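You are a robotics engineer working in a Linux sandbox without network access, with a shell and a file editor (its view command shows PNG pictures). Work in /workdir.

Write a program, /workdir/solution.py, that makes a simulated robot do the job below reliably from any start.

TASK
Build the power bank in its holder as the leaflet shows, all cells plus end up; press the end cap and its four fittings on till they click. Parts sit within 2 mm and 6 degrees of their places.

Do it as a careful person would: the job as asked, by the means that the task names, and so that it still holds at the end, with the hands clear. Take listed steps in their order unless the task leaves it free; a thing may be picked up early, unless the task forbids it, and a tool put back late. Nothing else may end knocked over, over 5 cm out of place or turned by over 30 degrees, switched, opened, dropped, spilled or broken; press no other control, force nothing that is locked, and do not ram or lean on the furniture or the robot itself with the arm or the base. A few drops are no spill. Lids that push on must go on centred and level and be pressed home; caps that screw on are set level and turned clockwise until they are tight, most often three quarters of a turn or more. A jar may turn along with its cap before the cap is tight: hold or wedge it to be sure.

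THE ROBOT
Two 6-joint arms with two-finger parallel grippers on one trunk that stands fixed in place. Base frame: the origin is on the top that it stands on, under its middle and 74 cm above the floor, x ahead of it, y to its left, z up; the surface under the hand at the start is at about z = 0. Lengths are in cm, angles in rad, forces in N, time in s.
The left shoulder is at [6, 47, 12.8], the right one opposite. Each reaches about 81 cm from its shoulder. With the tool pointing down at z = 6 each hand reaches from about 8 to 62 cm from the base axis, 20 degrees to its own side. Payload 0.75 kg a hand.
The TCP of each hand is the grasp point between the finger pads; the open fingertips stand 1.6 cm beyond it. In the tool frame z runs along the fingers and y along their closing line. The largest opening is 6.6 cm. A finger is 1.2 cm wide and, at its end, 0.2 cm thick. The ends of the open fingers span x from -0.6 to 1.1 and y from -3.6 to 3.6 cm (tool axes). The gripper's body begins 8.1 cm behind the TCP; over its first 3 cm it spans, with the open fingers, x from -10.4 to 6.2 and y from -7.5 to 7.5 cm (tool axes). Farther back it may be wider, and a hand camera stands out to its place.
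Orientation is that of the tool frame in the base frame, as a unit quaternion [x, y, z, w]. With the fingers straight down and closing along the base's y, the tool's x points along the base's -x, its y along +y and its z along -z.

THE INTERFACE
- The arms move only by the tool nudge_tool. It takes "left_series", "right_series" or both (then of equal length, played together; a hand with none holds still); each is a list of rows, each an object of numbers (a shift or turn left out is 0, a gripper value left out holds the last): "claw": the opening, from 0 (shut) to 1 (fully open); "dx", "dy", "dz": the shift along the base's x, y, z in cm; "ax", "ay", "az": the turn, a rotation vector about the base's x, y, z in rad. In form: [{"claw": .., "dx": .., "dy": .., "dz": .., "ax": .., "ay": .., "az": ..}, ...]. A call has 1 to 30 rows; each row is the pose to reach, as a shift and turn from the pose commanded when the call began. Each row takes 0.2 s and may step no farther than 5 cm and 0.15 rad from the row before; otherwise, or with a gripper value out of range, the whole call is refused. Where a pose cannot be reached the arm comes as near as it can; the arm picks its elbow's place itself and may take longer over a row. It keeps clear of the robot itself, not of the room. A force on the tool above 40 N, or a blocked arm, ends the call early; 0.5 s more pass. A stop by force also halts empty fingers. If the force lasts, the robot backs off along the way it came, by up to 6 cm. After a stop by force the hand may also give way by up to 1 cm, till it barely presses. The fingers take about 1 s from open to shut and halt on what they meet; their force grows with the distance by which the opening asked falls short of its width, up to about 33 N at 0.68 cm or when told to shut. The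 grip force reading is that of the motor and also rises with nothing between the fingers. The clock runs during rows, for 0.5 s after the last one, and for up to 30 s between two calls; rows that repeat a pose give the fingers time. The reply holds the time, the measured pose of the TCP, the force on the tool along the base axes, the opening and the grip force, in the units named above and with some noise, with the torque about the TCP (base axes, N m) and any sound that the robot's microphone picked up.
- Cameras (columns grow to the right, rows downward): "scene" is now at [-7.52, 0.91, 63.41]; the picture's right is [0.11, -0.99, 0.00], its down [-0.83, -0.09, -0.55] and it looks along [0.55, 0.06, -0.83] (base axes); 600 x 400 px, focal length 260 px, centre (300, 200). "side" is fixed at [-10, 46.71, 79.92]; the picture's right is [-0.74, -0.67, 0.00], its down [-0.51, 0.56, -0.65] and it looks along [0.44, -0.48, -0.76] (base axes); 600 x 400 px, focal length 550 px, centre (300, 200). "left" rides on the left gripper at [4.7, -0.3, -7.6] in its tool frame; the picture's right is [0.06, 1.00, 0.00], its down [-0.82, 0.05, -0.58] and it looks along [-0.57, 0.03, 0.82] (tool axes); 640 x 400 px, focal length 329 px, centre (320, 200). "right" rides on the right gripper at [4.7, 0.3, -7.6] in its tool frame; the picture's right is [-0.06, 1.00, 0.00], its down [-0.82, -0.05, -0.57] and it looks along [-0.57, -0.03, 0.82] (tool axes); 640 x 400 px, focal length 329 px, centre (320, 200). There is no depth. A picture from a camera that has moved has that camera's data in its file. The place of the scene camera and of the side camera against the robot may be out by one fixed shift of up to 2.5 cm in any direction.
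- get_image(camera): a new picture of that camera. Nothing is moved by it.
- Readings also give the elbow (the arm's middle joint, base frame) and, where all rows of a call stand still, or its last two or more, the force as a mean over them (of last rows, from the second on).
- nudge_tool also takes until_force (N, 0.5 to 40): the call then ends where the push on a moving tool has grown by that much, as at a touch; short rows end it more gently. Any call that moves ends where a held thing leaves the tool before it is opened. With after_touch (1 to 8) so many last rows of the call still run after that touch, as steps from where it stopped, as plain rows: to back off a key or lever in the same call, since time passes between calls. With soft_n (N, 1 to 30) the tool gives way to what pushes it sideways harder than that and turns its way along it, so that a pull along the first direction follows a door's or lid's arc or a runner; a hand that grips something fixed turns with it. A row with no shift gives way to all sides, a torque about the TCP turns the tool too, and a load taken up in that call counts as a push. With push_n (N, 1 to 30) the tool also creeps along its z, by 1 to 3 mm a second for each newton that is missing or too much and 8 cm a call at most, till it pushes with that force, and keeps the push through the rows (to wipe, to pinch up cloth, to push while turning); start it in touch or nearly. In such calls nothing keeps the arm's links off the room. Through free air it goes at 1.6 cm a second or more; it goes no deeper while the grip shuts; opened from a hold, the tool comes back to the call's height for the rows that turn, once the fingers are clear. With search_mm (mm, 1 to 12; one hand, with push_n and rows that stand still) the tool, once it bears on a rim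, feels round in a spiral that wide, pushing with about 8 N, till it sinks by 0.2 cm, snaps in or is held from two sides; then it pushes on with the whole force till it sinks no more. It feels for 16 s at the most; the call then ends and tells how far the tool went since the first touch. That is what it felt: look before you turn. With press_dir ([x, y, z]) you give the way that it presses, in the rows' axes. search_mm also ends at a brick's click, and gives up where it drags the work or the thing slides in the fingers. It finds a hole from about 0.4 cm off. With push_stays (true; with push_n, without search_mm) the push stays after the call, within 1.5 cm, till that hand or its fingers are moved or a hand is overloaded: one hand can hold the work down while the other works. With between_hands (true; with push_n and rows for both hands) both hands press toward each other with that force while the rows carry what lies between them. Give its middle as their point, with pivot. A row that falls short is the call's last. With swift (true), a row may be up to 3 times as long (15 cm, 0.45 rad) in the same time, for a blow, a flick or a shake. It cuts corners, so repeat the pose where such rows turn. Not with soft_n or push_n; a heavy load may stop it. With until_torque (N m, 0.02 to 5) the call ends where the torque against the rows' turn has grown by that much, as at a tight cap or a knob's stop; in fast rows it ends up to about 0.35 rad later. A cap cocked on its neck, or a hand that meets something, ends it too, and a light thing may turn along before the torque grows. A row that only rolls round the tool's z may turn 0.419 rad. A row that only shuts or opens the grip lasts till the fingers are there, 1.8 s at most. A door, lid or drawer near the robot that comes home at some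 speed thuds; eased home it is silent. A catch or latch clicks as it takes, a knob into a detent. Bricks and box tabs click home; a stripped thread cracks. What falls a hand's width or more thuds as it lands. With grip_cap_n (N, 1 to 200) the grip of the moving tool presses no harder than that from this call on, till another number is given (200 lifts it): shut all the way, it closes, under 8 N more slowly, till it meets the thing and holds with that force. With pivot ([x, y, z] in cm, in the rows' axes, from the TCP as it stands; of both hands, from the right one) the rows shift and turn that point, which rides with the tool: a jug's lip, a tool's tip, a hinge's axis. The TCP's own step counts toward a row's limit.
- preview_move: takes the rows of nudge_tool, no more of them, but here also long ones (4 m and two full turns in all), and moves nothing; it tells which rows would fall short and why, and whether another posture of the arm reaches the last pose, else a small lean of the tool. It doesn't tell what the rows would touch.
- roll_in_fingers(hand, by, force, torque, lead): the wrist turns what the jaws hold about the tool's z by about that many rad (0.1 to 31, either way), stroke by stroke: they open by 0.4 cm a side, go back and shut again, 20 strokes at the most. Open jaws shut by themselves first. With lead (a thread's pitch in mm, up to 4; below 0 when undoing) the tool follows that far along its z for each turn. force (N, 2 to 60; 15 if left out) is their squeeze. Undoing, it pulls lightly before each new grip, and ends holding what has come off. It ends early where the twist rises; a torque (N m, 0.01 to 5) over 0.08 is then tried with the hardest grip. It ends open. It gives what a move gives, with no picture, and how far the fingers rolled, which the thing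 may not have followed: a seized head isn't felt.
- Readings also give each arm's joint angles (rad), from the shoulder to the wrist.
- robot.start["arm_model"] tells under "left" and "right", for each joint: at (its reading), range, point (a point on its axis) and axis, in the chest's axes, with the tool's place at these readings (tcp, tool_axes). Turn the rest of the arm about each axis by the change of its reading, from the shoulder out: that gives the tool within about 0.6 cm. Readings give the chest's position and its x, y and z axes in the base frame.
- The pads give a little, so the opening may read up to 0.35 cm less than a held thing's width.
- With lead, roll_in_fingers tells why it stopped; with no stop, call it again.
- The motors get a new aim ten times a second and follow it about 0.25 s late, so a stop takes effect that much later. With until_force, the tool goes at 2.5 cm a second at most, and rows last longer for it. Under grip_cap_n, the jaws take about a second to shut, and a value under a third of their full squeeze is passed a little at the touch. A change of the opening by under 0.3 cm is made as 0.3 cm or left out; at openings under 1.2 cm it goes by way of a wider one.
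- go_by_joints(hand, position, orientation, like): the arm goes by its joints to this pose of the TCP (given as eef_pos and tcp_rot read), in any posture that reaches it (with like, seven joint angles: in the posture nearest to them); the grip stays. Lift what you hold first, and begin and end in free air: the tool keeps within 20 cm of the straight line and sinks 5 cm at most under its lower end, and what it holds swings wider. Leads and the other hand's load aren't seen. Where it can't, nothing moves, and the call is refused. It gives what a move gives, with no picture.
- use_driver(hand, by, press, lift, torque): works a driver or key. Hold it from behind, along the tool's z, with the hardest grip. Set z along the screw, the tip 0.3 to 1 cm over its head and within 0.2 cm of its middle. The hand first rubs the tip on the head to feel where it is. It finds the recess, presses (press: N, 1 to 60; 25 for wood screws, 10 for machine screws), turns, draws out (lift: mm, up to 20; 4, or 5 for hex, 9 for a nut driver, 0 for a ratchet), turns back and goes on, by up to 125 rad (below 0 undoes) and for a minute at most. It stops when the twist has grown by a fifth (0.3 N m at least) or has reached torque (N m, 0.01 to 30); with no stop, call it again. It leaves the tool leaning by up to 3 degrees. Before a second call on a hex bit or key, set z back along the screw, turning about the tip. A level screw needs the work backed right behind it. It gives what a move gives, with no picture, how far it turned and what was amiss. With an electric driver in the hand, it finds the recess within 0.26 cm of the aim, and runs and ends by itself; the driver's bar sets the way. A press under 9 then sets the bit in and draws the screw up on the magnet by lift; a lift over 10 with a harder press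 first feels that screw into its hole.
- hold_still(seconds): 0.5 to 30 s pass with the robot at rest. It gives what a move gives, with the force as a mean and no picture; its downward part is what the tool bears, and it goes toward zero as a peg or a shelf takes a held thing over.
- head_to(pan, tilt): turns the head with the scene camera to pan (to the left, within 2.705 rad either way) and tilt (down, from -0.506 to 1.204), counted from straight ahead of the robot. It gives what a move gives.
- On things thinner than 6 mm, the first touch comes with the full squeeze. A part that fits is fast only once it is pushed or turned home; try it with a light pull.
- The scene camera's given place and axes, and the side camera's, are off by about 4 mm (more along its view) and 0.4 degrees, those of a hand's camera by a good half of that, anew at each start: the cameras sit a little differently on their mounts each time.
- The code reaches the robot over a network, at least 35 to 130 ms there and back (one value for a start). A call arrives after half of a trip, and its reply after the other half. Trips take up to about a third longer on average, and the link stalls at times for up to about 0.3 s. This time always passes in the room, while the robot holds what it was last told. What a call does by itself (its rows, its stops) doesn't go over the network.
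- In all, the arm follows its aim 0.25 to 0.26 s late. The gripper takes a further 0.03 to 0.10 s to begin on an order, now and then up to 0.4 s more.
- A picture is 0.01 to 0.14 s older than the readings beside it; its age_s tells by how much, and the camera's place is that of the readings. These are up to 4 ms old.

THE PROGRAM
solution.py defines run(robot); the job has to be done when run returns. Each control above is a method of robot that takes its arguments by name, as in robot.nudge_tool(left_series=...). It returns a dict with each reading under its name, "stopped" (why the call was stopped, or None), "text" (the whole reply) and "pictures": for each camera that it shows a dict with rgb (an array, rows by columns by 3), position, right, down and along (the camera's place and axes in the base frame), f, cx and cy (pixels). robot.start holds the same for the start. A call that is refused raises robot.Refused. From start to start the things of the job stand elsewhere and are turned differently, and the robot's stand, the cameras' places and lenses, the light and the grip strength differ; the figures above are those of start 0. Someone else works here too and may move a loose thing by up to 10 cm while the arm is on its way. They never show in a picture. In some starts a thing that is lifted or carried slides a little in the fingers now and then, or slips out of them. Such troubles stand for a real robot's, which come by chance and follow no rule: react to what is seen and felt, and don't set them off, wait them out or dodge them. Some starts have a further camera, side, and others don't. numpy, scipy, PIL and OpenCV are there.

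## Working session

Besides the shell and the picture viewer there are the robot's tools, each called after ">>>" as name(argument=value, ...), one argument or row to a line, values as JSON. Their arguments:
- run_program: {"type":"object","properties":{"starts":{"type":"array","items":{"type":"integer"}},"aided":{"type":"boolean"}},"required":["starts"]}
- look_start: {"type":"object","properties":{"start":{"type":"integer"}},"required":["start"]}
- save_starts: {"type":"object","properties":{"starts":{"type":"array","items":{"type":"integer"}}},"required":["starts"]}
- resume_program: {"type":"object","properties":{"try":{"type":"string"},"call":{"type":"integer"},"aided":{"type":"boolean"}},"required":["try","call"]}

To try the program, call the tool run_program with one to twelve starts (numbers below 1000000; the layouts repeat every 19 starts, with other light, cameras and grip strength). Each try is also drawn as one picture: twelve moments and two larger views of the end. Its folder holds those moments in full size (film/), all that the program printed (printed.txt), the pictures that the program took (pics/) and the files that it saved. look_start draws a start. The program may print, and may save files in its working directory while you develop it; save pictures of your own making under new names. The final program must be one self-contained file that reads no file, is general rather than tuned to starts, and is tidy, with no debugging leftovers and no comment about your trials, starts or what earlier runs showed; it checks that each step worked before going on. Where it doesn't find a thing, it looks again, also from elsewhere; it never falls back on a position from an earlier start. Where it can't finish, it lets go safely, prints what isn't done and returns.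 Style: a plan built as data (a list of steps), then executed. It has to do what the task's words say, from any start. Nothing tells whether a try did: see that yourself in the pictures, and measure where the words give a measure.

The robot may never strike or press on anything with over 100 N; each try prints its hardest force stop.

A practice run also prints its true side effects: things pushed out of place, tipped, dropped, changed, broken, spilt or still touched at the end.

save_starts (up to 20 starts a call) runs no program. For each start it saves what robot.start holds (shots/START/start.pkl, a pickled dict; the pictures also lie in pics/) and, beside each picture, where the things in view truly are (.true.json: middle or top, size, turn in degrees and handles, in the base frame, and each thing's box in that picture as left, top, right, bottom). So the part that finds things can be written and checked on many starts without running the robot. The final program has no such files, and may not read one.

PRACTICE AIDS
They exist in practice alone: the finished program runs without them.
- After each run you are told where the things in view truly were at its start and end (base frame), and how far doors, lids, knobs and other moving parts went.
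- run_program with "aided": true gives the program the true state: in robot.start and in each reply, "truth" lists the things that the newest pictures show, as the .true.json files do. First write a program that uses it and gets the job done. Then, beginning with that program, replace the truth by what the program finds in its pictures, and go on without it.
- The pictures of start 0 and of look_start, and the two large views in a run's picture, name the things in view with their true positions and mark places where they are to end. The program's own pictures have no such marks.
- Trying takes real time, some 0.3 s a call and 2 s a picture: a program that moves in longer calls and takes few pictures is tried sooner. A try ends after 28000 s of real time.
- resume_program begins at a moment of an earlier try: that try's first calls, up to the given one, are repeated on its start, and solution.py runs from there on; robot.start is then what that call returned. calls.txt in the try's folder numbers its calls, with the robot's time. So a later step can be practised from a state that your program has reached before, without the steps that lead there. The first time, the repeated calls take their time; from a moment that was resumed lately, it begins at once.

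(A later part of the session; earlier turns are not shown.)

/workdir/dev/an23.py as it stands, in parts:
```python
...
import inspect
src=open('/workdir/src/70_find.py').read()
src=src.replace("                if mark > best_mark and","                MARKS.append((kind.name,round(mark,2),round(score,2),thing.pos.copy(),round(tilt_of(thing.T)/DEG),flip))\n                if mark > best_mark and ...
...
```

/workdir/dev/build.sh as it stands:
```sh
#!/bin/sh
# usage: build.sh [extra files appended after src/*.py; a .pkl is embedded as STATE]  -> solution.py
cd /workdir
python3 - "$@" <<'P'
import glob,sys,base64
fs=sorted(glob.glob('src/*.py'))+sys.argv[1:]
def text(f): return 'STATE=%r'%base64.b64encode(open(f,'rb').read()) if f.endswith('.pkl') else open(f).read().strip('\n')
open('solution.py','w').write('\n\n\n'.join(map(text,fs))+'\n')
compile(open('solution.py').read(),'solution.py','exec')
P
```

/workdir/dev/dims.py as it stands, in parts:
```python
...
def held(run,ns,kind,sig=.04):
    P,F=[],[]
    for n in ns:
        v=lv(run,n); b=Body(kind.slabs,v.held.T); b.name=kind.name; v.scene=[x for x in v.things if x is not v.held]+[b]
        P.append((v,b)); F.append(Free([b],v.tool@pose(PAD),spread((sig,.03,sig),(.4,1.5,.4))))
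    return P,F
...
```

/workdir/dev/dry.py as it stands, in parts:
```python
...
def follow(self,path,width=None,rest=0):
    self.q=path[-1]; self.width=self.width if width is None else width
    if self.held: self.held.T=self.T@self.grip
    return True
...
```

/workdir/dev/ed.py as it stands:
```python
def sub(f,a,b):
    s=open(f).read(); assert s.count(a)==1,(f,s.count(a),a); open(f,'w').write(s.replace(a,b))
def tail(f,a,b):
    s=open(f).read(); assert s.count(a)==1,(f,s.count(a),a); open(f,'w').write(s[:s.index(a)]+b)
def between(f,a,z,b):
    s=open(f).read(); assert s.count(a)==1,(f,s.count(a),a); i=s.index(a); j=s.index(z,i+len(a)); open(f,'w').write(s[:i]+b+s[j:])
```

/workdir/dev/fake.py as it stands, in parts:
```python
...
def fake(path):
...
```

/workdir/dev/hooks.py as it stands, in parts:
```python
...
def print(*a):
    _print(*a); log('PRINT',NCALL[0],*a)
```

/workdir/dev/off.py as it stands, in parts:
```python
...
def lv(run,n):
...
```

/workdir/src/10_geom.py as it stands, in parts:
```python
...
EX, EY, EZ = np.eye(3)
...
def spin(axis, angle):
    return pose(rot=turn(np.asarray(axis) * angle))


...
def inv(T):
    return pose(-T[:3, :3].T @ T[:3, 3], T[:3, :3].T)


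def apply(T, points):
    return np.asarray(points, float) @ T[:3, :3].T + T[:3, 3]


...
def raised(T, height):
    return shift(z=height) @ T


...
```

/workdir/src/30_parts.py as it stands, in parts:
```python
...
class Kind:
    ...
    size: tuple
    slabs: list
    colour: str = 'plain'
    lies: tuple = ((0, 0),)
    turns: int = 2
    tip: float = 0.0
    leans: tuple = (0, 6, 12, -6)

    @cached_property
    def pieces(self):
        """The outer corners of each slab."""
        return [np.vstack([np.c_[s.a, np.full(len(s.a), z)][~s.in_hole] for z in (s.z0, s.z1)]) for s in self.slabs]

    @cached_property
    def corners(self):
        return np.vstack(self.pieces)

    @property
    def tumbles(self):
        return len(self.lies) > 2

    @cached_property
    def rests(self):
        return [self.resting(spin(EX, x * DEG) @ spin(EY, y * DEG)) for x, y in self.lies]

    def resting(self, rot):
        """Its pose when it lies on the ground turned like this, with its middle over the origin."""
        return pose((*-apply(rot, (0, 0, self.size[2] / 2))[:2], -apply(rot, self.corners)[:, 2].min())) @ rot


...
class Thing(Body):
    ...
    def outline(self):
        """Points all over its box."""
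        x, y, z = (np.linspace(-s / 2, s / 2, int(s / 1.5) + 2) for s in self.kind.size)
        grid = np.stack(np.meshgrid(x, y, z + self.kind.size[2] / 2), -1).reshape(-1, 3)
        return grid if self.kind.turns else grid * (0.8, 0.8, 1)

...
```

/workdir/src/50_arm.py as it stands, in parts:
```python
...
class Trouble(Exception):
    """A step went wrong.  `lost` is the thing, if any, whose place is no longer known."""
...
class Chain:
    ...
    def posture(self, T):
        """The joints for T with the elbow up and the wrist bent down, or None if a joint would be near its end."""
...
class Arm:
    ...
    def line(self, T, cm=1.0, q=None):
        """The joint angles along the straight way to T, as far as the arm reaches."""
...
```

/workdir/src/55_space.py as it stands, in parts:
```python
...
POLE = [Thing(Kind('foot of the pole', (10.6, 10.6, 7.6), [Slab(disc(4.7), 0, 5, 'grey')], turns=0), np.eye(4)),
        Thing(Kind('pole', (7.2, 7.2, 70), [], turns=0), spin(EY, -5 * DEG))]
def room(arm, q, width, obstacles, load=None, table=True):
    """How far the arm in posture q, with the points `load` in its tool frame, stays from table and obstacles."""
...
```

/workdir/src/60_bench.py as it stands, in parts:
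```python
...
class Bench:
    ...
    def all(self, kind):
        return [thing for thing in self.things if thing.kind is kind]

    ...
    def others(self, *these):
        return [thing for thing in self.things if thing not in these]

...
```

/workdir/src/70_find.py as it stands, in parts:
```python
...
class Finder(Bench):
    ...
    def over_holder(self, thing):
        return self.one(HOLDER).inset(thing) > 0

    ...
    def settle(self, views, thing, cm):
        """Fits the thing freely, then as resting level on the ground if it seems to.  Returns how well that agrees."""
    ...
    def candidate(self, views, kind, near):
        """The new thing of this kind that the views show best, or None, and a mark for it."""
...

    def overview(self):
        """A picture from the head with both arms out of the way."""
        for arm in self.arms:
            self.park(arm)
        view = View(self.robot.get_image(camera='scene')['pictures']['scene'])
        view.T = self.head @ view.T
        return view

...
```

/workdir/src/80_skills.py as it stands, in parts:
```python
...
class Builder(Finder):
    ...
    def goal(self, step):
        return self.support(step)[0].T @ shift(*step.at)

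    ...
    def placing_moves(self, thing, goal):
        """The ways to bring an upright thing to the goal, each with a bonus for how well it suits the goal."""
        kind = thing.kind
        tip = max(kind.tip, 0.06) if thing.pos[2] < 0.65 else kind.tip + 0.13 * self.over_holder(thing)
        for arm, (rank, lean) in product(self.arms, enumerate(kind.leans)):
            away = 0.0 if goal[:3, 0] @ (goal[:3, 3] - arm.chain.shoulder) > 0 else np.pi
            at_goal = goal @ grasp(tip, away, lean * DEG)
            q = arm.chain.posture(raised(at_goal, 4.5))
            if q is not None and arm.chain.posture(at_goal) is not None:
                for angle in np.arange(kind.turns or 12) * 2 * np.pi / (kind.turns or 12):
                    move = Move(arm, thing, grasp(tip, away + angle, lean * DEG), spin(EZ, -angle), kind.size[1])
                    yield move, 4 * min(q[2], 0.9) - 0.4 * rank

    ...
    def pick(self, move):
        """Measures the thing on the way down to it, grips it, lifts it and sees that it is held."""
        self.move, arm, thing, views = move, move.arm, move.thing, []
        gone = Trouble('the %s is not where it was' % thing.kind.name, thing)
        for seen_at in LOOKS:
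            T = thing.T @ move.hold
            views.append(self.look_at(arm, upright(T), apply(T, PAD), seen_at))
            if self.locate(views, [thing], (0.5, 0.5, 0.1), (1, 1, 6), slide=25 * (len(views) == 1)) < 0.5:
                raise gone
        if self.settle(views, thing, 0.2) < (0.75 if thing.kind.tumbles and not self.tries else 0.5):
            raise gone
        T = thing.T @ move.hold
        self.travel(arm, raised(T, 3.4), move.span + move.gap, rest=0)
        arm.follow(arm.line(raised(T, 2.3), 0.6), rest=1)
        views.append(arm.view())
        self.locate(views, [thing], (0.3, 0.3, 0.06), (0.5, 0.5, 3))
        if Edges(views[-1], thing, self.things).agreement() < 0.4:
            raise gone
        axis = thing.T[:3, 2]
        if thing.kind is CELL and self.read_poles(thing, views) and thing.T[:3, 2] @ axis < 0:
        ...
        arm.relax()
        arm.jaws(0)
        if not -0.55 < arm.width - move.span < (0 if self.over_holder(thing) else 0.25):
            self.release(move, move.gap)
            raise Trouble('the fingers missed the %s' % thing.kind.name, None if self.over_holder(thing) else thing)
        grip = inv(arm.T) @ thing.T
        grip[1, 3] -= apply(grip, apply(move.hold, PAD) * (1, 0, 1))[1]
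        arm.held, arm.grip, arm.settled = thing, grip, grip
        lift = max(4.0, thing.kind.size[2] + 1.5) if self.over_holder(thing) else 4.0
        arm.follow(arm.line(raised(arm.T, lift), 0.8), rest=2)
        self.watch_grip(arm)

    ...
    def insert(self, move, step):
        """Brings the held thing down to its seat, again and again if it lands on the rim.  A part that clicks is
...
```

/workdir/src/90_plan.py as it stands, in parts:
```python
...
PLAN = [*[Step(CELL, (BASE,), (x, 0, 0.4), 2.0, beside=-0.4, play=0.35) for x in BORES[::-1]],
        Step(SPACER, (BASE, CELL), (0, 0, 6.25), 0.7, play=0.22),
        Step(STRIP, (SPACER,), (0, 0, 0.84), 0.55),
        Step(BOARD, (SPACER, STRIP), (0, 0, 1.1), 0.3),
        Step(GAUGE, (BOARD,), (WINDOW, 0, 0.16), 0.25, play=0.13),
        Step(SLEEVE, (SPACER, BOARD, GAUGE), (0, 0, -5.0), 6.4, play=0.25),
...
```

```bash
cd /workdir && cat > /tmp/e6.py <<'EOF'
import sys; sys.path.insert(0,'dev')
from ed import *
sub('src/80_skills.py','''        if self.settle(views, thing, 0.2) < (0.75 if thing.kind.tumbles and not self.tries else 0.5):
            raise gone
''','''        agreement = self.settle(views, thing, 0.2)
        if thing.kind.tumbles and agreement < 0.8 and self.reconsider(views, thing, agreement):
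            raise Trouble('the %s lies otherwise than it seemed' % thing.kind.name)
        if agreement < (0.75 if thing.kind.tumbles and self.tries < 2 else 0.5):
            raise gone
''')
sub('src/70_find.py','''    def overview(self):''','''    def reconsider(self, views, thing, agreement):
        """Gives the thing another pose if one agrees clearly better with the views; tells whether one does."""
        self.things.remove(thing)
        rival = self.candidate(views, thing.kind, thing.middle)[0]
        better = rival is not None and self.settle(views, rival, 0.2) > agreement + 0.1
        thing.T = rival.T if better else thing.T
        self.things.append(thing)
        return better

    def overview(self):''')
EOF
python3 /tmp/e6.py && cat dev/fake.py | head -60; grep -v "creep" runs/037_start134/log.txt | awk '/STEP 10/{p=1} p' | head -22 | cut -c1-150
```

```text
"""offline Builder from a saved state"""
exec(open('/workdir/dev/off.py').read())
class Fake:
    def __init__(s): s.start=pickle.load(open('/workdir/shots/0/start.pkl','rb'))
def fake(path):
    s=pickle.load(open(glob.glob('/workdir/runs/'+path)[0],'rb')); r=Fake()
    b=Builder(r,Counter(x.kind for x in PLAN)); r.start.update(s['model']); K=kinds()
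    for a in b.arms: a.chain=Chain(r.start['arm_model'][a.side],shift(z=12.8))
    for name,size,T,built in [x for x in s['things'] if x[0] in K]:
        t=Thing(K[name],T); t.built=built; b.things.append(t)
    for a,(e,m,sl,f,h,g) in zip(b.arms,s['arms']):
        a.chain.errors,a.mount=e,m; a.q=a.chain.posture(b.home(a))
    return b
STEP 10 sleeve 755 time 774 cpu 75
 PICK 755 sleeve right [ 45.6  -11.93   3.83] tilt 0 gap 1.4 tool z [ 0.07  0.16 -0.98]
  locate 758 sleeve agree 0.74 moved [-0.1 -0.1  0.6] mm [-0.5 -0.4 -0.1] deg at [ 45.59 -11.92   0.34] tilt 0.5
  locate 760 sleeve agree 0.80 moved [-0.8  0.1 -0.4] mm [ 0.2  0.7 -0. ] deg at [ 45.51 -11.91   0.31] tilt 0.2
  locate 760 sleeve agree 0.83 moved [-0.7  0.2  0. ] mm [0.2 0.6 0. ] deg at [ 45.44 -11.88   0.31] tilt 0.9
  locate 760 sleeve agree 0.78 moved [-0. -0.  0.] mm [0.1 0.4 0. ] deg at [ 45.49 -11.9    0.3 ] tilt 0.4
  locate 763 sleeve agree 0.85 moved [-0.3 -0.2  0.5] mm [-0.1  0.1 -0. ] deg at [ 45.46 -11.92   0.36] tilt 0.5
  jaws [ 0.2  0.  -0. ] mm [-0. -0. -0.] deg w 2.82
  grip 771 True agree 0.91 moved [-0.3  0.  -0.1] mm [ 0.1 -0.  -0.1] deg w 2.82
  tips in part [4.95 5.13]
  grip 773 True agree 0.89 moved [-0.1 -0.   0. ] mm [ 0. -0. -0.] deg w 2.82
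  locate 773 spacer agree 0.96 moved [ 0.4 -0.5 -0.1] mm [ 0.   0.  -0.2] deg at [31.04  4.01  7.36] tilt 0.2
  grip 775 True agree 0.85 moved [ 0.1  0.  -0. ] mm [-0.  0.  0.] deg w 2.82
  locate 775 spacer agree 0.67 moved [-0.   0.1  0.2] mm [ 0. -0.  0.] deg at [31.03  4.02  7.38] tilt 0.2
  locate 775 spacer agree 0.67 moved [-0.1  0.1  0.2] mm [ 0. -0.  0.] deg at [31.03  4.02  7.37] tilt 0.2
  locate 775 spacer agree 0.67 moved [-0.1  0.1  0.2] mm [ 0. -0.  0.] deg at [31.03  4.02  7.37] tilt 0.2
PRINT 775 the right arm has no free way; trying again
 SETDOWN 776 sleeve [  8. -15.   0.]
  grip 778 True agree 0.89 moved [0.1 0.  0.1] mm [-0.1 -0.1  0. ] deg w 2.82
  SINK 785 from [0.4 0.3 5.5] mm [ 0.3 -0.1  0.2] deg rests -0.03 owed 0.21 now [ 0.3  0.9 -0.3] mm [ 0.6 -0.1  0.3] deg
  jaws [-0.2 -0.1 -0.8] mm [-0.1  0.1  0. ] deg w 4.53
 PICK 789 sleeve left [  8.03 -14.91   3.55] tilt 0 gap 1.4 tool z [-0.02 -0.31 -0.95]
```

```bash
cd /workdir && cat > dev/an47.py <<'EOF'
exec(open('/workdir/dev/fake.py').read())
b=fake('037_start134/s9.pkl'); v=lv('037_start134',775); arm=b.arms[1]
b.things=list(POLE)+[t for t in v.things[2:]]; arm.held=v.held; arm.q=arm.chain.posture(v.tool); arm.grip=inv(v.tool)@v.held.T; arm.width=2.82
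step=PLAN[10]; goal=b.goal(step)
for a in (0,np.pi):
  T=goal@spin(EZ,a)@inv(arm.grip)
  for h in (0,4.5,7,8.4,9):
    q=arm.chain.posture(raised(T,h)); print(a,h,q, None if q is None else room(arm,q,2.82,b.others(arm.held),apply(arm.grip,arm.held.outline())))
print(arm.q,arm.chain.range)
EOF
python3 dev/an47.py
```

```text
0 0 [ 1.07  0.7   0.99  0.1   1.36 -0.56] -1.149765395596671
0 4.5 [ 1.07  0.69  0.85  0.1   1.5  -0.55] -0.8432336258802636
0 7 [ 1.07  0.7   0.75  0.1   1.59 -0.54] 0.14541560290121391
0 8.4 None None
0 9 None None
3.141592653589793 0 None None
3.141592653589793 4.5 None None
3.141592653589793 7 None None
3.141592653589793 8.4 None None
3.141592653589793 9 None None
[ 0.95  0.69  0.74  0.11  1.64 -0.66] [[-3.05  3.05]
 [-1.82  1.22]
 [ 0.03  3.11]
 [-3.05  3.05]
 [-1.83  2.2 ]
 [-3.05  3.05]]
```

```bash
cd /workdir && cat dev/dry.py | head -60
```

```text
"""kinematic dry run: dry.py first last [perturb]"""
exec(open('/workdir/dev/fake.py').read())
import json,time,traceback
NAMES={'purple cell':CELL,'orange cell spacer':SPACER,'contact strip':STRIP,'green charge board':BOARD,'charge gauge':GAUGE,'blue aluminium sleeve':SLEEVE,'white end cap':CAP,'rubber port cover':COVER,'red power button':RED,'yellow torch lens':YELLOW}
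def truth(L):
    out={}
    for f in glob.glob('/workdir/shots/%d/pics/*.true.json'%L):
        for t in json.load(open(f))['things']: out[(t['name'],tuple(t['centre']))]=t
    return list(out.values())
class V: 
    def __init__(s,T): s.T=T; s.pos=T[:3,3]
EV=[]
def follow(self,path,width=None,rest=0):
    self.q=path[-1]; self.width=self.width if width is None else width
    if self.held: self.held.T=self.T@self.grip
    return True
Arm.follow=follow; Arm.view=lambda self: V(self.T@self.mount)
def jaws(self,w): self.width=w
Arm.jaws=jaws
def goto(arm,T,what):
    arm.follow(arm.line(T,0.6))
    if np.linalg.norm(gap6(arm.T,T)[:3])>0.05: EV.append('short:'+what)
class Dry(Builder):
    def locate(s,*a,**k): return 1.
    def settle(s,*a,**k): return 1.
    def track(s,views,view,*a): views.append(view)
    def watch_grip(s,arm): return arm.view()
    def read_poles(s,cell,views):
        return any(unit(v.pos-apply(cell.T,(0,0,e*6.5)))@(cell.T[:3,2]*(2*e-1))>.4 for v in views for e in (0,1))
    def search(s,place=None):
        while s.gone:
            t=s.gone.pop(); s.things.append(t)
    def pick(s,move):
        s.move,arm,thing=move,move.arm,move.thing; T=thing.T@move.hold
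        for at in LOOKS: s.look_at(arm,upright(T),apply(T,PAD),at)
        s.travel(arm,raised(T,3.4),move.span+move.gap); goto(arm,T,'pick'); arm.width=move.span-.15
        arm.held=thing; arm.grip=inv(arm.T)@thing.T; arm.follow(arm.line(raised(arm.T,4),.8))
    def set_down(s,move,goal):
        EV.append('%s(%.0f,%.0f t%.0f)>%s(%.0f,%.0f t%.0f)'%(move.thing.kind.name[:4],*s.was[:2,3],tilt_of(s.was)/DEG,move.arm.side[0],*goal[:2,3],tilt_of(move.turn)/DEG))
        s.travel(move.arm,raised(move.tool_for(goal),2.5)); goto(move.arm,move.tool_for(goal),'set'); s.release(move,1.6)
    def rearrange(s,thing,goal): s.was=thing.T; return super().rearrange(thing,goal)
    def insert(s,move,step): goto(move.arm,s.aim(move,step),'insert'); move.arm.clicked=True
    def inspect(s,move,step):
        T=s.goal(step)@move.turn@move.hold
        for at in LOOKS: s.look_at(move.arm,T,apply(T,PAD),at)
def clear(b,t):
    pts=apply(t.T,t.outline())
    return all(o.distance(pts).min()>0.5 for o in b.things if o is not t and o.kind is not MAT) and in_work_area(pts).all()
def scene(seed,perturb):
    rng=np.random.default_rng(seed); tr=truth(seed%19); b=Dry(Fake(),Counter(x.kind for x in PLAN)); b.gone=[]
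    for a in b.arms: a.chain.errors[:6]=rng.normal(size=6)*1.2*DEG; a.q=a.chain.posture(b.home(a))
    h=np.array([t for t in tr if 'board' in t['name']][0]['centre'])-(9.5,9,0); H=flat(h[0],h[1],.3,-np.pi/2)
    for k,T in ((MAT,flat(h[0]+5.4,h[1]-.3,0,-np.pi/2)),(HOLDER,H),(BASE,raised(H,.8)),(RACK,flat(h[0]-1,h[1]+17.5,.3,-np.pi/2))): b.things.append(Thing(k,T))
    b.one(BASE).built=True
    b.things.append(Thing(LEAFLET,flat(h[0]+29.5,h[1]-4,.3,-np.pi/2)@LEAFLET.rests[0]))
    b.things.append(Thing(WALL,b.one(MAT).T@shift(y=48)))
    def put(k,c,yaw,rest,z=None):
        if z is None: z=.3*(abs(c[0]-b.one(MAT).pos[0])<14 and abs(c[1]-b.one(MAT).pos[1])<34)
        return flat(c[0],c[1],z,yaw)@rest
    for t in tr:
```

```bash
cd /workdir && export OMP_NUM_THREADS=1 OPENBLAS_NUM_THREADS=1 && rm -rf /tmp/old && mkdir -p /tmp/old && (timeout 280 python3 dev/dry.py 0 18 0 > /tmp/dry_before.txt 2>&1 &) ; sleep 8; cat > /tmp/e7.py <<'EOF'
import sys; sys.path.insert(0,'dev')
from ed import *
sub('src/80_skills.py','''            q = arm.chain.posture(raised(at_goal, 4.5))
            if q is not None and arm.chain.posture(at_goal) is not None:
''','''            q = arm.chain.posture(raised(at_goal, 4.5))
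            if q is not None and all(arm.chain.posture(raised(at_goal, up)) is not None for up in (0, kind.lift)):
''')
sub('src/80_skills.py','''        lift = max(4.0, thing.kind.size[2] + 1.5) if self.over_holder(thing) else 4.0
        arm.follow(arm.line(raised(arm.T, lift), 0.8), rest=2)
''','''        arm.follow(arm.line(raised(arm.T, thing.kind.lift if self.over_holder(thing) else 4.0), 0.8), rest=2)
''')
sub('src/30_parts.py','''    @cached_property
    def rests(self):''','''    @property
    def lift(self):
        """How far above its place it is clear of the other parts."""
        return max(self.size[2] + 1.5, 4.0)

    @cached_property
    def rests(self):''')
EOF
python3 /tmp/e7.py && timeout 280 python3 dev/dry.py 0 18 0 > /tmp/dry_after.txt 2>&1; sleep 5; cut -c1-220 /tmp/dry_before.txt; echo; diff <(sed 's/[0-9.]*s//' /tmp/dry_before.txt) <(sed 's/[0-9.]*s//' /tmp/dry_after.txt) | cut -c1-220
```

```text
0 L0 9s ok | cell(50,27 t90)>l(44,42 t90); cell(41,42 t90)>l(41,42 t0); cell(14,20 t90)>l(14,12 t0)
1 L1 9s ok | cell(21,20 t90)>l(14,12 t0); cell(44,45 t90)>l(41,45 t0); port(26,-17 t0)>r(14,-3 t0)
2 L2 8s ok | cell(21,15 t90)>l(14,12 t0)
3 L3 13s ok | port(14,-1 t0)>l(5,12 t0)
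4 L4 12s ok | 
5 L5 11s ok | cell(4,16 t90)>l(2,12 t0); cell(12,-10 t90)>r(47,-36 t90); cell(46,-33 t90)>r(44,-36 t0)
6 L6 9s ok | 
7 L7 9s ok | 
8 L8 9s ok | cell(21,18 t90)>l(17,15 t0); cell(21,6 t90)>l(14,9 t0); port(9,1 t0)>r(8,-9 t0)
9 L9 11s ok | 
10 L10 8s ok | cell(11,22 t90)>l(2,12 t0); cell(5,18 t90)>l(5,12 t0)
11 L11 7s ok | cell(15,15 t90)>l(14,12 t0)
12 L12 9s ok | cell(37,33 t90)>l(41,36 t0); port(23,-4 t0)>l(14,12 t0)
13 L13 7s ok | cell(21,19 t90)>l(17,18 t0)
14 L14 12s ok | cell(57,32 t90)>l(41,39 t0); port(23,-5 t0)>r(14,-12 t0)
15 L15 8s ok | cell(21,16 t90)>l(14,12 t0)
16 L16 8s ok | cell(57,27 t90)>l(41,36 t0)
17 L17 10s ok | 
```

```bash
cd /workdir && dev/build.sh dev/hooks.py && echo built && (nohup sh -c 'for i in $(seq 1 700); do ps -eo rss,cmd --sort=-rss | grep -i python | grep -v grep | head -1 | cut -c1-60; free -m | sed -n 2p; sleep 5; done' > /tmp/mem.txt 2>&1 &)
```

```text
built
```

>>> run_program(
  starts=[135,136,137,138,139,140,141,142],
)

```text
start 135: the program ran to its end; ended at 1253 s after 1027 calls; force stops 0; side effects: none; picture: runs/038_start135/film.png
truly, at the start (base frame, cm): purple cell middle [26.6, 20.2, 3.9], turned -90.0 degrees; purple cell middle [18.2, 15.3, 0.9], turned 89.0 degrees; purple cell middle [19.5, 6.9, 3.3], turned 161.0 degrees; purple cell middle [49.2, 21.9, 3.6], turned -107.0 degrees; purple cell middle [32.0, 16.0, 3.9], turned -90.0 degrees; purple cell middle [32.0, 11.8, 3.9], turned -90.0 degrees; orange cell spacer middle [25.2, 25.6, 1.0], turned 8.0 degrees; contact strip middle [45.8, 23.5, 1.1], turned -92.0 degrees; green charge board middle [39.8, 7.5, 1.4], turned -88.0 degrees; charge gauge middle [45.8, 7.5, 1.3], turned -90.0 degrees; blue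 aluminium sleeve middle [44.0, -9.6, 3.8], turned -89.0 degrees; white end cap middle [37.8, -21.5, 1.5], turned -90.0 degrees; rubber port cover middle [13.9, -23.9, 0.6], turned 63.0 degrees; rubber port cover middle [26.2, -19.2, 0.9], turned -81.0 degrees; red power button middle [27.4, -26.2, 0.9], turned 174.0 degrees; yellow torch lens middle [19.2, -12.9, 0.6], turned 11.0 degrees
truly, at the end (base frame, cm): purple cell middle [30.4, -4.6, 4.7], turned -113.0 degrees; purple cell middle [30.3, 3.6, 4.7], turned -130.0 degrees; purple cell middle [30.3, -6.6, 4.7], turned 168.0 degrees; purple cell middle [30.3, 1.6, 4.7], turned -161.0 degrees; purple cell middle [30.4, -2.5, 4.7], turned -114.0 degrees; purple cell middle [30.3, -0.5, 4.7], turned -114.0 degrees; orange cell spacer middle [30.3, -1.5, 8.0], turned -90.0 degrees; contact strip middle [30.3, -1.5, 8.3], turned -90.0 degrees; green charge board middle [30.3, -1.5, 8.9], turned -90.0 degrees; charge gauge middle [30.4, -2.3, 8.9], turned -90.0 degrees; blue aluminium sleeve middle [30.3, -1.5, 6.0], turned -89.0 degrees; white end cap middle [30.3, -1.5, 9.9], turned -89.0 degrees; rubber port cover middle [30.3, 0.5, 10.5], turned 92.0 degrees; rubber port cover middle [30.3, 2.9, 10.5], turned -88.0 degrees; red power button middle [30.4, -4.8, 10.5], turned -148.0 degrees; yellow torch lens middle [30.4, -6.5, 10.5], turned 17.0 degrees
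The power bank is built.

start 136: the program ran to its end; ended at 1160 s after 969 calls; force stops 0; side effects: none; picture: runs/038_start136/film.png
truly, at the start (base frame, cm): purple cell middle [16.6, 20.2, 3.9], turned -90.0 degrees; purple cell middle [9.8, 8.4, 3.3], turned -138.0 degrees; purple cell middle [7.8, -6.3, 3.3], turned -46.0 degrees; purple cell middle [18.2, 30.7, 3.6], turned -168.0 degrees; purple cell middle [22.0, 16.0, 3.9], turned -90.0 degrees; purple cell middle [22.0, 11.8, 3.9], turned -90.0 degrees; orange cell spacer middle [29.8, 23.5, 1.0], turned -88.0 degrees; contact strip middle [35.8, 23.5, 1.1], turned -92.0 degrees; green charge board middle [29.8, 7.5, 1.4], turned -88.0 degrees; charge gauge middle [35.8, 7.5, 1.3], turned -90.0 degrees; blue aluminium sleeve middle [35.3, -10.1, 3.8], turned 78.0 degrees; white end cap middle [27.8, -21.5, 1.5], turned -90.0 degrees; rubber port cover middle [14.1, -1.3, 0.9], turned 127.0 degrees; rubber port cover middle [13.6, -11.6, 0.9], turned 31.0 degrees; red power button middle [2.9, -16.0, 0.6], turned 97.0 degrees; yellow torch lens middle [-0.2, -16.2, 0.6], turned -71.0 degrees
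truly, at the end (base frame, cm): purple cell middle [20.3, -0.5, 4.7], turned -112.0 degrees; purple cell middle [20.3, -6.6, 4.7], turned -131.0 degrees; purple cell middle [20.3, 1.6, 4.7], turned -40.0 degrees; purple cell middle [20.3, 3.6, 4.7], turned -70.0 degrees; purple cell middle [20.3, -4.6, 4.7], turned -113.0 degrees; purple cell middle [20.3, -2.5, 4.7], turned -112.0 degrees; orange cell spacer middle [20.3, -1.5, 8.0], turned -90.0 degrees; contact strip middle [20.4, -1.5, 8.3], turned -90.0 degrees; green charge board middle [20.4, -1.5, 8.9], turned -90.0 degrees; charge gauge middle [20.4, -2.2, 8.9], turned -90.0 degrees; blue aluminium sleeve middle [20.3, -1.4, 6.0], turned 90.0 degrees; white end cap middle [20.3, -1.5, 9.9], turned -90.0 degrees; rubber port cover middle [20.3, 0.5, 10.5], turned 90.0 degrees; rubber port cover middle [20.3, 2.9, 10.5], turned 90.0 degrees; red power button middle [20.3, -4.8, 10.5], turned 43.0 degrees; yellow torch lens middle [20.3, -6.5, 10.5], turned 174.0 degrees
the yellow lens is not where it was; trying again
The power bank is built.

start 137: the program ran to its end; ended at 1121 s after 933 calls; force stops 0; side effects: none; picture: runs/038_start137/film.png
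truly, at the start (base frame, cm): purple cell middle [6.0, 10.8, 3.3], turned 93.0 degrees; purple cell middle [8.8, 4.3, 3.3], turned 76.0 degrees; purple cell middle [9.6, 8.2, 3.3], turned 6.0 degrees; purple cell middle [16.8, 26.5, 3.6], turned 51.0 degrees; purple cell middle [22.0, 16.0, 3.9], turned -90.0 degrees; purple cell middle [22.0, 11.8, 3.9], turned -90.0 degrees; orange cell spacer middle [29.0, 33.3, 0.9], turned -4.0 degrees; contact strip middle [35.8, 23.5, 1.1], turned -92.0 degrees; green charge board middle [29.8, 7.5, 1.4], turned -88.0 degrees; charge gauge middle [35.8, 7.5, 1.3], turned -90.0 degrees; blue aluminium sleeve middle [32.9, -16.8, 3.8], turned 88.0 degrees; white end cap middle [27.8, -21.5, 1.5], turned -90.0 degrees; rubber port cover middle [7.4, -14.7, 0.6], turned 136.0 degrees; rubber port cover middle [12.1, -21.8, 0.9], turned 138.0 degrees; yellow torch lens middle [4.3, -23.3, 0.6], turned 2.0 degrees; power bank base middle [20.3, -1.5, 2.3], turned -90.0 degrees
truly, at the end (base frame, cm): purple cell middle [20.4, -0.6, 4.7], turned 100.0 degrees; purple cell middle [20.3, 1.5, 4.7], turned 82.0 degrees; purple cell middle [20.4, -2.6, 4.7], turned -17.0 degrees; purple cell middle [20.3, 3.5, 4.7], turned 117.0 degrees; purple cell middle [20.4, -6.7, 4.7], turned -113.0 degrees; purple cell middle [20.4, -4.7, 4.7], turned -113.0 degrees; orange cell spacer middle [20.4, -1.6, 8.0], turned -89.0 degrees; contact strip middle [20.4, -1.6, 8.3], turned -89.0 degrees; green charge board middle [20.4, -1.6, 8.9], turned -89.0 degrees; charge gauge middle [20.4, -2.4, 8.9], turned -89.0 degrees; blue aluminium sleeve middle [20.3, -1.6, 6.0], turned 91.0 degrees; white end cap middle [20.3, -1.6, 9.9], turned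 -89.0 degrees; rubber port cover middle [20.3, 0.4, 10.5], turned 92.0 degrees; rubber port cover middle [20.2, 2.8, 10.5], turned 92.0 degrees; red power button middle [20.4, -4.9, 10.5], turned -33.0 degrees; yellow torch lens middle [20.4, -6.6, 10.5], turned -20.0 degrees
The power bank is built.

start 138: the program ran to its end; ended at 1372 s after 1071 calls; force stops 0; side effects: none; picture: runs/038_start138/film.png
truly, at the start (base frame, cm): purple cell middle [6.3, 10.3, 3.3], turned 25.0 degrees; purple cell middle [7.3, 15.6, 0.9], turned 89.0 degrees; purple cell middle [8.5, -10.2, 0.9], turned -87.0 degrees; purple cell middle [17.4, 27.2, 3.6], turned 91.0 degrees; purple cell middle [22.0, 16.0, 3.9], turned -90.0 degrees; purple cell middle [22.0, 11.8, 3.9], turned -90.0 degrees; orange cell spacer middle [39.5, 25.2, 1.0], turned 90.0 degrees; contact strip middle [35.8, 23.5, 1.1], turned -92.0 degrees; green charge board middle [29.8, 7.5, 1.4], turned -88.0 degrees; charge gauge middle [35.8, 7.5, 1.3], turned -90.0 degrees; blue aluminium sleeve middle [35.3, -21.5, 3.8], turned -92.0 degrees; white end cap middle [27.8, -21.5, 1.5], turned -90.0 degrees; rubber port cover middle [12.1, -18.2, 0.9], turned -178.0 degrees; rubber port cover middle [1.4, -18.1, 0.6], turned -102.0 degrees; red power button middle [6.8, 5.6, 0.6], turned -84.0 degrees; yellow torch lens middle [17.1, -25.7, 0.9], turned -104.0 degrees
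truly, at the end (base frame, cm): purple cell middle [20.3, -6.7, 4.7], turned 30.0 degrees; purple cell middle [20.3, 1.5, 4.7], turned 69.0 degrees; purple cell middle [20.3, 3.5, 4.7], turned 169.0 degrees; purple cell middle [20.3, -0.6, 4.7], turned 157.0 degrees; purple cell middle [20.3, -4.7, 4.7], turned -114.0 degrees; purple cell middle [20.3, -2.6, 4.7], turned -114.0 degrees; orange cell spacer middle [20.3, -1.6, 8.0], turned 90.0 degrees; contact strip middle [20.3, -1.7, 8.3], turned -90.0 degrees; green charge board middle [20.3, -1.7, 8.9], turned -90.0 degrees; charge gauge middle [20.2, -2.4, 8.9], turned -90.0 degrees; blue aluminium sleeve middle [20.3, -1.6, 6.0], turned -90.0 degrees; white end cap middle [20.3, -1.6, 9.9], turned -90.0 degrees; rubber port cover middle [20.3, 0.4, 10.5], turned 91.0 degrees; rubber port cover middle [20.3, 2.8, 10.5], turned -90.0 degrees; red power button middle [20.3, -4.9, 10.5], turned -48.0 degrees; yellow torch lens middle [20.3, -6.6, 10.5], turned -99.0 degrees
the right hand does not rise; trying again
The power bank is built.

start 139: the program ran to its end; ended at 1149 s after 1007 calls; force stops 0; side effects: none; picture: runs/038_start139/film.png
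truly, at the start (base frame, cm): purple cell middle [22.4, 23.3, 3.6], turned 58.0 degrees; purple cell middle [26.6, 16.0, 3.9], turned -90.0 degrees; purple cell middle [22.5, -10.8, 3.6], turned 40.0 degrees; purple cell middle [47.9, 32.3, 3.6], turned -29.0 degrees; purple cell middle [32.0, 16.0, 3.9], turned -90.0 degrees; purple cell middle [32.0, 11.8, 3.9], turned -90.0 degrees; orange cell spacer middle [35.2, 32.6, 1.0], turned 60.0 degrees; contact strip middle [45.8, 23.5, 1.1], turned -92.0 degrees; green charge board middle [39.8, 7.5, 1.4], turned -88.0 degrees; charge gauge middle [45.8, 7.5, 1.3], turned -90.0 degrees; blue aluminium sleeve middle [45.3, -21.5, 3.8], turned -92.0 degrees; white end cap middle [37.8, -21.5, 1.5], turned -90.0 degrees; rubber port cover middle [14.6, -13.6, 0.6], turned -34.0 degrees; rubber port cover middle [23.3, -24.0, 0.9], turned 2.0 degrees; yellow torch lens middle [16.0, -23.2, 0.6], turned -148.0 degrees; power bank base middle [30.3, -1.5, 2.3], turned -90.0 degrees
truly, at the end (base frame, cm): purple cell middle [30.4, 1.5, 4.7], turned -112.0 degrees; purple cell middle [30.4, -6.6, 4.7], turned 46.0 degrees; purple cell middle [30.4, -2.6, 4.7], turned -82.0 degrees; purple cell middle [30.4, -4.6, 4.7], turned -113.0 degrees; purple cell middle [30.4, -0.5, 4.7], turned -113.0 degrees; orange cell spacer middle [30.3, -1.5, 8.0], turned 90.0 degrees; contact strip middle [30.3, -1.5, 8.3], turned -90.0 degrees; green charge board middle [30.3, -1.5, 8.9], turned -90.0 degrees; charge gauge middle [30.4, -2.3, 8.9], turned -89.0 degrees; blue aluminium sleeve middle [30.3, -1.5, 6.0], turned -90.0 degrees; white end cap middle [30.3, -1.5, 9.9], turned -89.0 degrees; rubber port cover middle [30.3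, 0.5, 10.5], turned -89.0 degrees; rubber port cover middle [30.3, 2.9, 10.5], turned 91.0 degrees; red power button middle [30.4, -4.8, 10.5], turned 58.0 degrees; yellow torch lens middle [30.4, -6.5, 10.5], turned -141.0 degrees; red phone middle [35.1, -66.0, 6.7], turned -90.0 degrees
The power bank is built.

start 140: the program ran to its end; ended at 1242 s after 1092 calls; force stops 0; side effects: none; picture: runs/038_start140/film.png
truly, at the start (base frame, cm): purple cell middle [11.9, 4.7, 3.3], turned -29.0 degrees; purple cell middle [26.6, 16.0, 3.9], turned -90.0 degrees; purple cell middle [18.8, 1.8, 3.3], turned 105.0 degrees; purple cell middle [49.5, 21.1, 3.6], turned 176.0 degrees; purple cell middle [32.0, 16.0, 3.9], turned -90.0 degrees; purple cell middle [32.0, 11.8, 3.9], turned -90.0 degrees; orange cell spacer middle [38.2, 24.9, 1.0], turned 102.0 degrees; contact strip middle [45.8, 23.5, 1.1], turned -92.0 degrees; green charge board middle [39.8, 7.5, 1.4], turned -88.0 degrees; charge gauge middle [45.8, 7.5, 1.3], turned -90.0 degrees; blue aluminium sleeve middle [45.3, -21.5, 3.8], turned -92.0 degrees; white end cap middle [37.8, -21.5, 1.5], turned -90.0 degrees; rubber port cover middle [19.0, -17.0, 0.6], turned -163.0 degrees; rubber port cover middle [11.3, -21.2, 0.6], turned -138.0 degrees; red power button middle [28.0, -26.0, 0.9], turned 88.0 degrees; yellow torch lens middle [25.1, -13.6, 0.9], turned -168.0 degrees
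truly, at the end (base frame, cm): purple cell middle [30.3, -4.5, 4.7], turned -23.0 degrees; purple cell middle [30.3, 1.6, 4.7], turned -114.0 degrees; purple cell middle [30.4, -6.5, 4.7], turned 112.0 degrees; purple cell middle [30.3, 3.6, 4.7], turned 122.0 degrees; purple cell middle [30.3, -2.5, 4.7], turned -114.0 degrees; purple cell middle [30.3, -0.4, 4.7], turned -115.0 degrees; orange cell spacer middle [30.3, -1.4, 8.0], turned 90.0 degrees; contact strip middle [30.4, -1.4, 8.3], turned -90.0 degrees; green charge board middle [30.4, -1.5, 8.9], turned -90.0 degrees; charge gauge middle [30.4, -2.3, 8.9], turned -90.0 degrees; blue aluminium sleeve middle [30.3, -1.4, 6.0], turned -90.0 degrees; white end cap middle [30.3, -1.5, 9.9], turned -90.0 degrees; rubber port cover middle [30.3, 0.5, 10.5], turned -90.0 degrees; rubber port cover middle [30.3, 2.9, 10.5], turned -89.0 degrees; red power button middle [30.3, -4.8, 10.5], turned 124.0 degrees; yellow torch lens middle [30.3, -6.5, 10.5], turned -128.0 degrees
the yellow lens is not where it was; trying again
The power bank is built.

start 141: the program ran to its end; ended at 1636 s after 1341 calls; force stops 0; side effects: none; picture: runs/038_start141/film.png
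truly, at the start (base frame, cm): purple cell middle [26.6, 20.2, 3.9], turned -90.0 degrees; purple cell middle [17.7, 18.1, 0.9], turned -96.0 degrees; purple cell middle [18.0, 6.2, 0.9], turned -95.0 degrees; purple cell middle [49.1, 23.3, 3.6], turned -112.0 degrees; purple cell middle [32.0, 16.0, 3.9], turned -90.0 degrees; purple cell middle [32.0, 11.8, 3.9], turned -90.0 degrees; orange cell spacer middle [34.9, 30.8, 1.0], turned 39.0 degrees; contact strip middle [45.8, 23.5, 1.1], turned -92.0 degrees; green charge board middle [39.8, 7.5, 1.4], turned -88.0 degrees; charge gauge middle [45.8, 7.5, 1.3], turned -90.0 degrees; blue aluminium sleeve middle [47.0, -7.0, 3.8], turned 101.0 degrees; white end cap middle [37.8, -21.5, 1.5], turned -90.0 degrees; rubber port cover middle [20.8, -7.7, 0.6], turned -30.0 degrees; rubber port cover middle [15.2, -6.8, 0.6], turned 155.0 degrees; yellow torch lens middle [22.2, -22.6, 0.9], turned -63.0 degrees; power bank base middle [30.3, -1.5, 2.3], turned -90.0 degrees
truly, at the end (base frame, cm): purple cell middle [30.4, -4.5, 4.7], turned -114.0 degrees; purple cell middle [30.3, 1.7, 4.7], turned -10.0 degrees; purple cell middle [30.3, 3.7, 4.7], turned 168.0 degrees; purple cell middle [30.3, -0.4, 4.7], turned -165.0 degrees; purple cell middle [30.4, -2.5, 4.7], turned -114.0 degrees; purple cell middle [30.4, -6.6, 4.7], turned -113.0 degrees; orange cell spacer middle [30.3, -1.4, 8.0], turned -90.0 degrees; contact strip middle [30.3, -1.4, 8.3], turned -89.0 degrees; green charge board middle [30.4, -1.4, 8.9], turned -90.0 degrees; charge gauge middle [30.4, -2.2, 8.9], turned -89.0 degrees; blue aluminium sleeve middle [30.4, -1.4, 6.0], turned 90.0 degrees; white end cap middle [30.4, -1.4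, 9.9], turned -90.0 degrees; rubber port cover middle [30.3, 0.6, 10.5], turned -89.0 degrees; rubber port cover middle [30.3, 3.0, 10.5], turned 90.0 degrees; red power button middle [30.4, -4.7, 10.5], turned -81.0 degrees; yellow torch lens middle [30.4, -6.4, 10.5], turned -56.0 degrees
the cell is not where it was; trying again
The power bank is built.

start 142: the program ran to its end; ended at 1132 s after 928 calls; force stops 0; side effects: none; picture: runs/038_start142/film.png
truly, at the start (base frame, cm): purple cell middle [26.6, 20.2, 3.9], turned -90.0 degrees; purple cell middle [10.0, 8.8, 3.3], turned -103.0 degrees; purple cell middle [10.6, 1.6, 3.3], turned -20.0 degrees; purple cell middle [32.0, 20.2, 3.9], turned -90.0 degrees; purple cell middle [32.0, 16.0, 3.9], turned -90.0 degrees; purple cell middle [32.0, 11.8, 3.9], turned -90.0 degrees; orange cell spacer middle [32.6, 28.0, 1.0], turned 176.0 degrees; contact strip middle [45.8, 23.5, 1.1], turned -92.0 degrees; green charge board middle [39.8, 7.5, 1.4], turned -88.0 degrees; charge gauge middle [45.8, 7.5, 1.3], turned -90.0 degrees; blue aluminium sleeve middle [45.3, -21.5, 3.8], turned -92.0 degrees; white end cap middle [37.8, -21.5, 1.5], turned -90.0 degrees; rubber port cover middle [27.6, -20.8, 0.9], turned -124.0 degrees; rubber port cover middle [21.1, -11.2, 0.6], turned 85.0 degrees; power bank base middle [30.3, -1.5, 2.3], turned -90.0 degrees; steel bank holder middle [30.3, -1.5, 1.3], turned -90.0 degrees
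truly, at the end (base frame, cm): purple cell middle [30.3, -4.6, 4.7], turned -114.0 degrees; purple cell middle [30.3, -6.7, 4.7], turned -128.0 degrees; purple cell middle [30.3, 3.6, 4.7], turned 16.0 degrees; purple cell middle [30.3, 1.5, 4.7], turned -114.0 degrees; purple cell middle [30.3, -2.6, 4.7], turned -114.0 degrees; purple cell middle [30.3, -0.6, 4.7], turned -114.0 degrees; orange cell spacer middle [30.3, -1.6, 8.0], turned 91.0 degrees; contact strip middle [30.3, -1.6, 8.3], turned -89.0 degrees; green charge board middle [30.3, -1.6, 8.9], turned -89.0 degrees; charge gauge middle [30.3, -2.4, 8.9], turned -88.0 degrees; blue aluminium sleeve middle [30.3, -1.5, 6.0], turned -89.0 degrees; white end cap middle [30.3, -1.5, 9.9], turned -89.0 degrees; rubber port cover middle [30.2, 2.9, 10.5], turned -89.0 degrees; rubber port cover middle [30.2, 0.5, 10.5], turned 91.0 degrees; red power button middle [30.3, -4.8, 10.5], turned -147.0 degrees; red phone middle [35.1, -66.0, 6.7], turned -90.0 degrees
The power bank is built.
```

```bash
cd /workdir; pkill -f "seq 1 700"; grep -v Mem /tmp/mem.txt | awk '{print $1}' | sort -n | tail -1; grep Mem /tmp/mem.txt | awk '{print $3}' | sort -n | tail -1; grep -v "locate\|stops so far" runs/038_start138/log.txt | grep -B16 -A8 "trying again" | cut -c1-150; echo; grep "STEP\|SEARCHED\|PRINT\|SETDOWN" runs/038_start141/log.txt | cut -c1-100; grep -c EXAMINE runs/038_*/log.txt
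```

```text
413756
2869
   creep 444   z 1.91 err [-0.2 -0.1  0. ] mm [-1.6 -0.3  0.1] deg F [0.7, -0.9, 5.0]
   creep 445   z 1.71 err [-0.3 -0.8  0.8] mm [-1.6 -0.2  0.1] deg F [0.0, -1.6, 7.0]
  SINK 445 from [-0.5 -0.3  6.6] mm [-0.9 -0.3  0.3] deg rests -0.41 owed 0.08 now [-0.3 -0.8 -4.1] mm [-1.6 -0.2  0.1] deg
  jaws [0. 0. 0.] mm [0. 0. 0.] deg w 3.39
  POLES [450] tilt 91 [[None], [1.05]]
 PICK 450 cell right [ 4.83 15.19  1.  ] tilt 91 gap 1.4 tool z [-0.49  0.51 -0.71]
  POLES [455, 457, 460] tilt 91 [[4.14, 4.1, 16.09], [None, None, None]]
   creep 461 T z 3.60 err [-0.2  0.  -1.7] mm [-0.4 -0.  -0.1] deg F [-0.1, -4.6, 4.1]
   creep 462   z 2.90 err [0.  1.  1.5] mm [-0.1  0.1  0.1] deg F [0.5, 0.5, 4.2]
   creep 463   z 2.35 err [0.5 1.9 1.9] mm [ 0.2 -0.1 -0. ] deg F [0.2, 5.1, 4.1]
   creep 464   z 1.90 err [ 0.2 -0.1  0.1] mm [ 0.2  0.  -0.2] deg F [2.1, 4.7, 4.4]
  jaws [ 0.2  1.  -0.1] mm [ 0.1  0.2 -0.3] deg w 1.68
  grip 468 True agree 1.00 moved [-0.3  0.  -0.2] mm [-0.1 -0.2 -0.1] deg w 1.68
  tips in part [5.14 4.39]
 SETDOWN 468 cell [ 2. 18.  0.]
  grip 471 True agree 0.87 moved [ 0.1 -0.   0.1] mm [0.  0.2 0. ] deg w 1.68
PRINT 471 the right hand does not rise; trying again
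 SETDOWN 472 cell [ 2. 18.  0.]
  grip 474 True agree 1.00 moved [ 0. -0.  0.] mm [0. 0. 0.] deg w 1.68
   creep 475 T z 7.19 err [0.3 0.1 4.9] mm [0.4 0.2 0.1] deg F [-0.1, 4.4, 0.7]
   creep 476   z 6.59 err [-0.5  1.7  8. ] mm [ 1.   0.2 -0. ] deg F [1.3, 9.1, 3.7]
   creep 477   z 6.09 err [-1.7  1.   4.5] mm [1.5 0.3 0.3] deg F [0.8, 5.7, 5.4]
   creep 480 T z 7.19 err [-0.8  1.   1.6] mm [ 0.3  0.3 -0.3] deg F [0.4, -1.5, 3.3]
   creep 481   z 6.59 err [-0.7  0.3  2.4] mm [0.3 0.3 0.1] deg F [0.8, 4.9, 4.7]
   creep 482   z 6.09 err [-0.4 -0.1 -0.7] mm [0.5 0.3 0.1] deg F [0.8, 5.8, 4.1]

STEP 0 cell 43 time 71 cpu 11
SEARCHED time 208 cpu 42
PRINT 116 the cell is not where it was; trying again
SEARCHED time 215 cpu 43
STEP 1 cell 166 time 253 cpu 45
STEP 2 cell 219 time 298 cpu 47
STEP 3 cell 279 time 350 cpu 49
STEP 4 cell 354 time 421 cpu 50
 SETDOWN 371 cell [17. 15.  0.]
STEP 5 cell 431 time 505 cpu 54
 SETDOWN 456 cell [ 11. -12.   0.]
STEP 6 spacer 526 time 628 cpu 60
STEP 7 contact strip 569 time 694 cpu 66
STEP 8 board 634 time 770 cpu 69
STEP 9 gauge 694 time 842 cpu 73
STEP 10 sleeve 922 time 1161 cpu 95
STEP 11 end cap 985 time 1246 cpu 100
STEP 12 red button 1040 time 1301 cpu 103
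STEP 13 yellow lens 1210 time 1457 cpu 110
STEP 14 port cover 1254 time 1505 cpu 113
STEP 15 port cover 1298 time 1558 cpu 115
PRINT 1340 The power bank is built.
runs/038_start135/log.txt:17
runs/038_start136/log.txt:18
runs/038_start137/log.txt:18
runs/038_start138/log.txt:15
runs/038_start139/log.txt:16
runs/038_start140/log.txt:21
runs/038_start141/log.txt:18
runs/038_start142/log.txt:17
```

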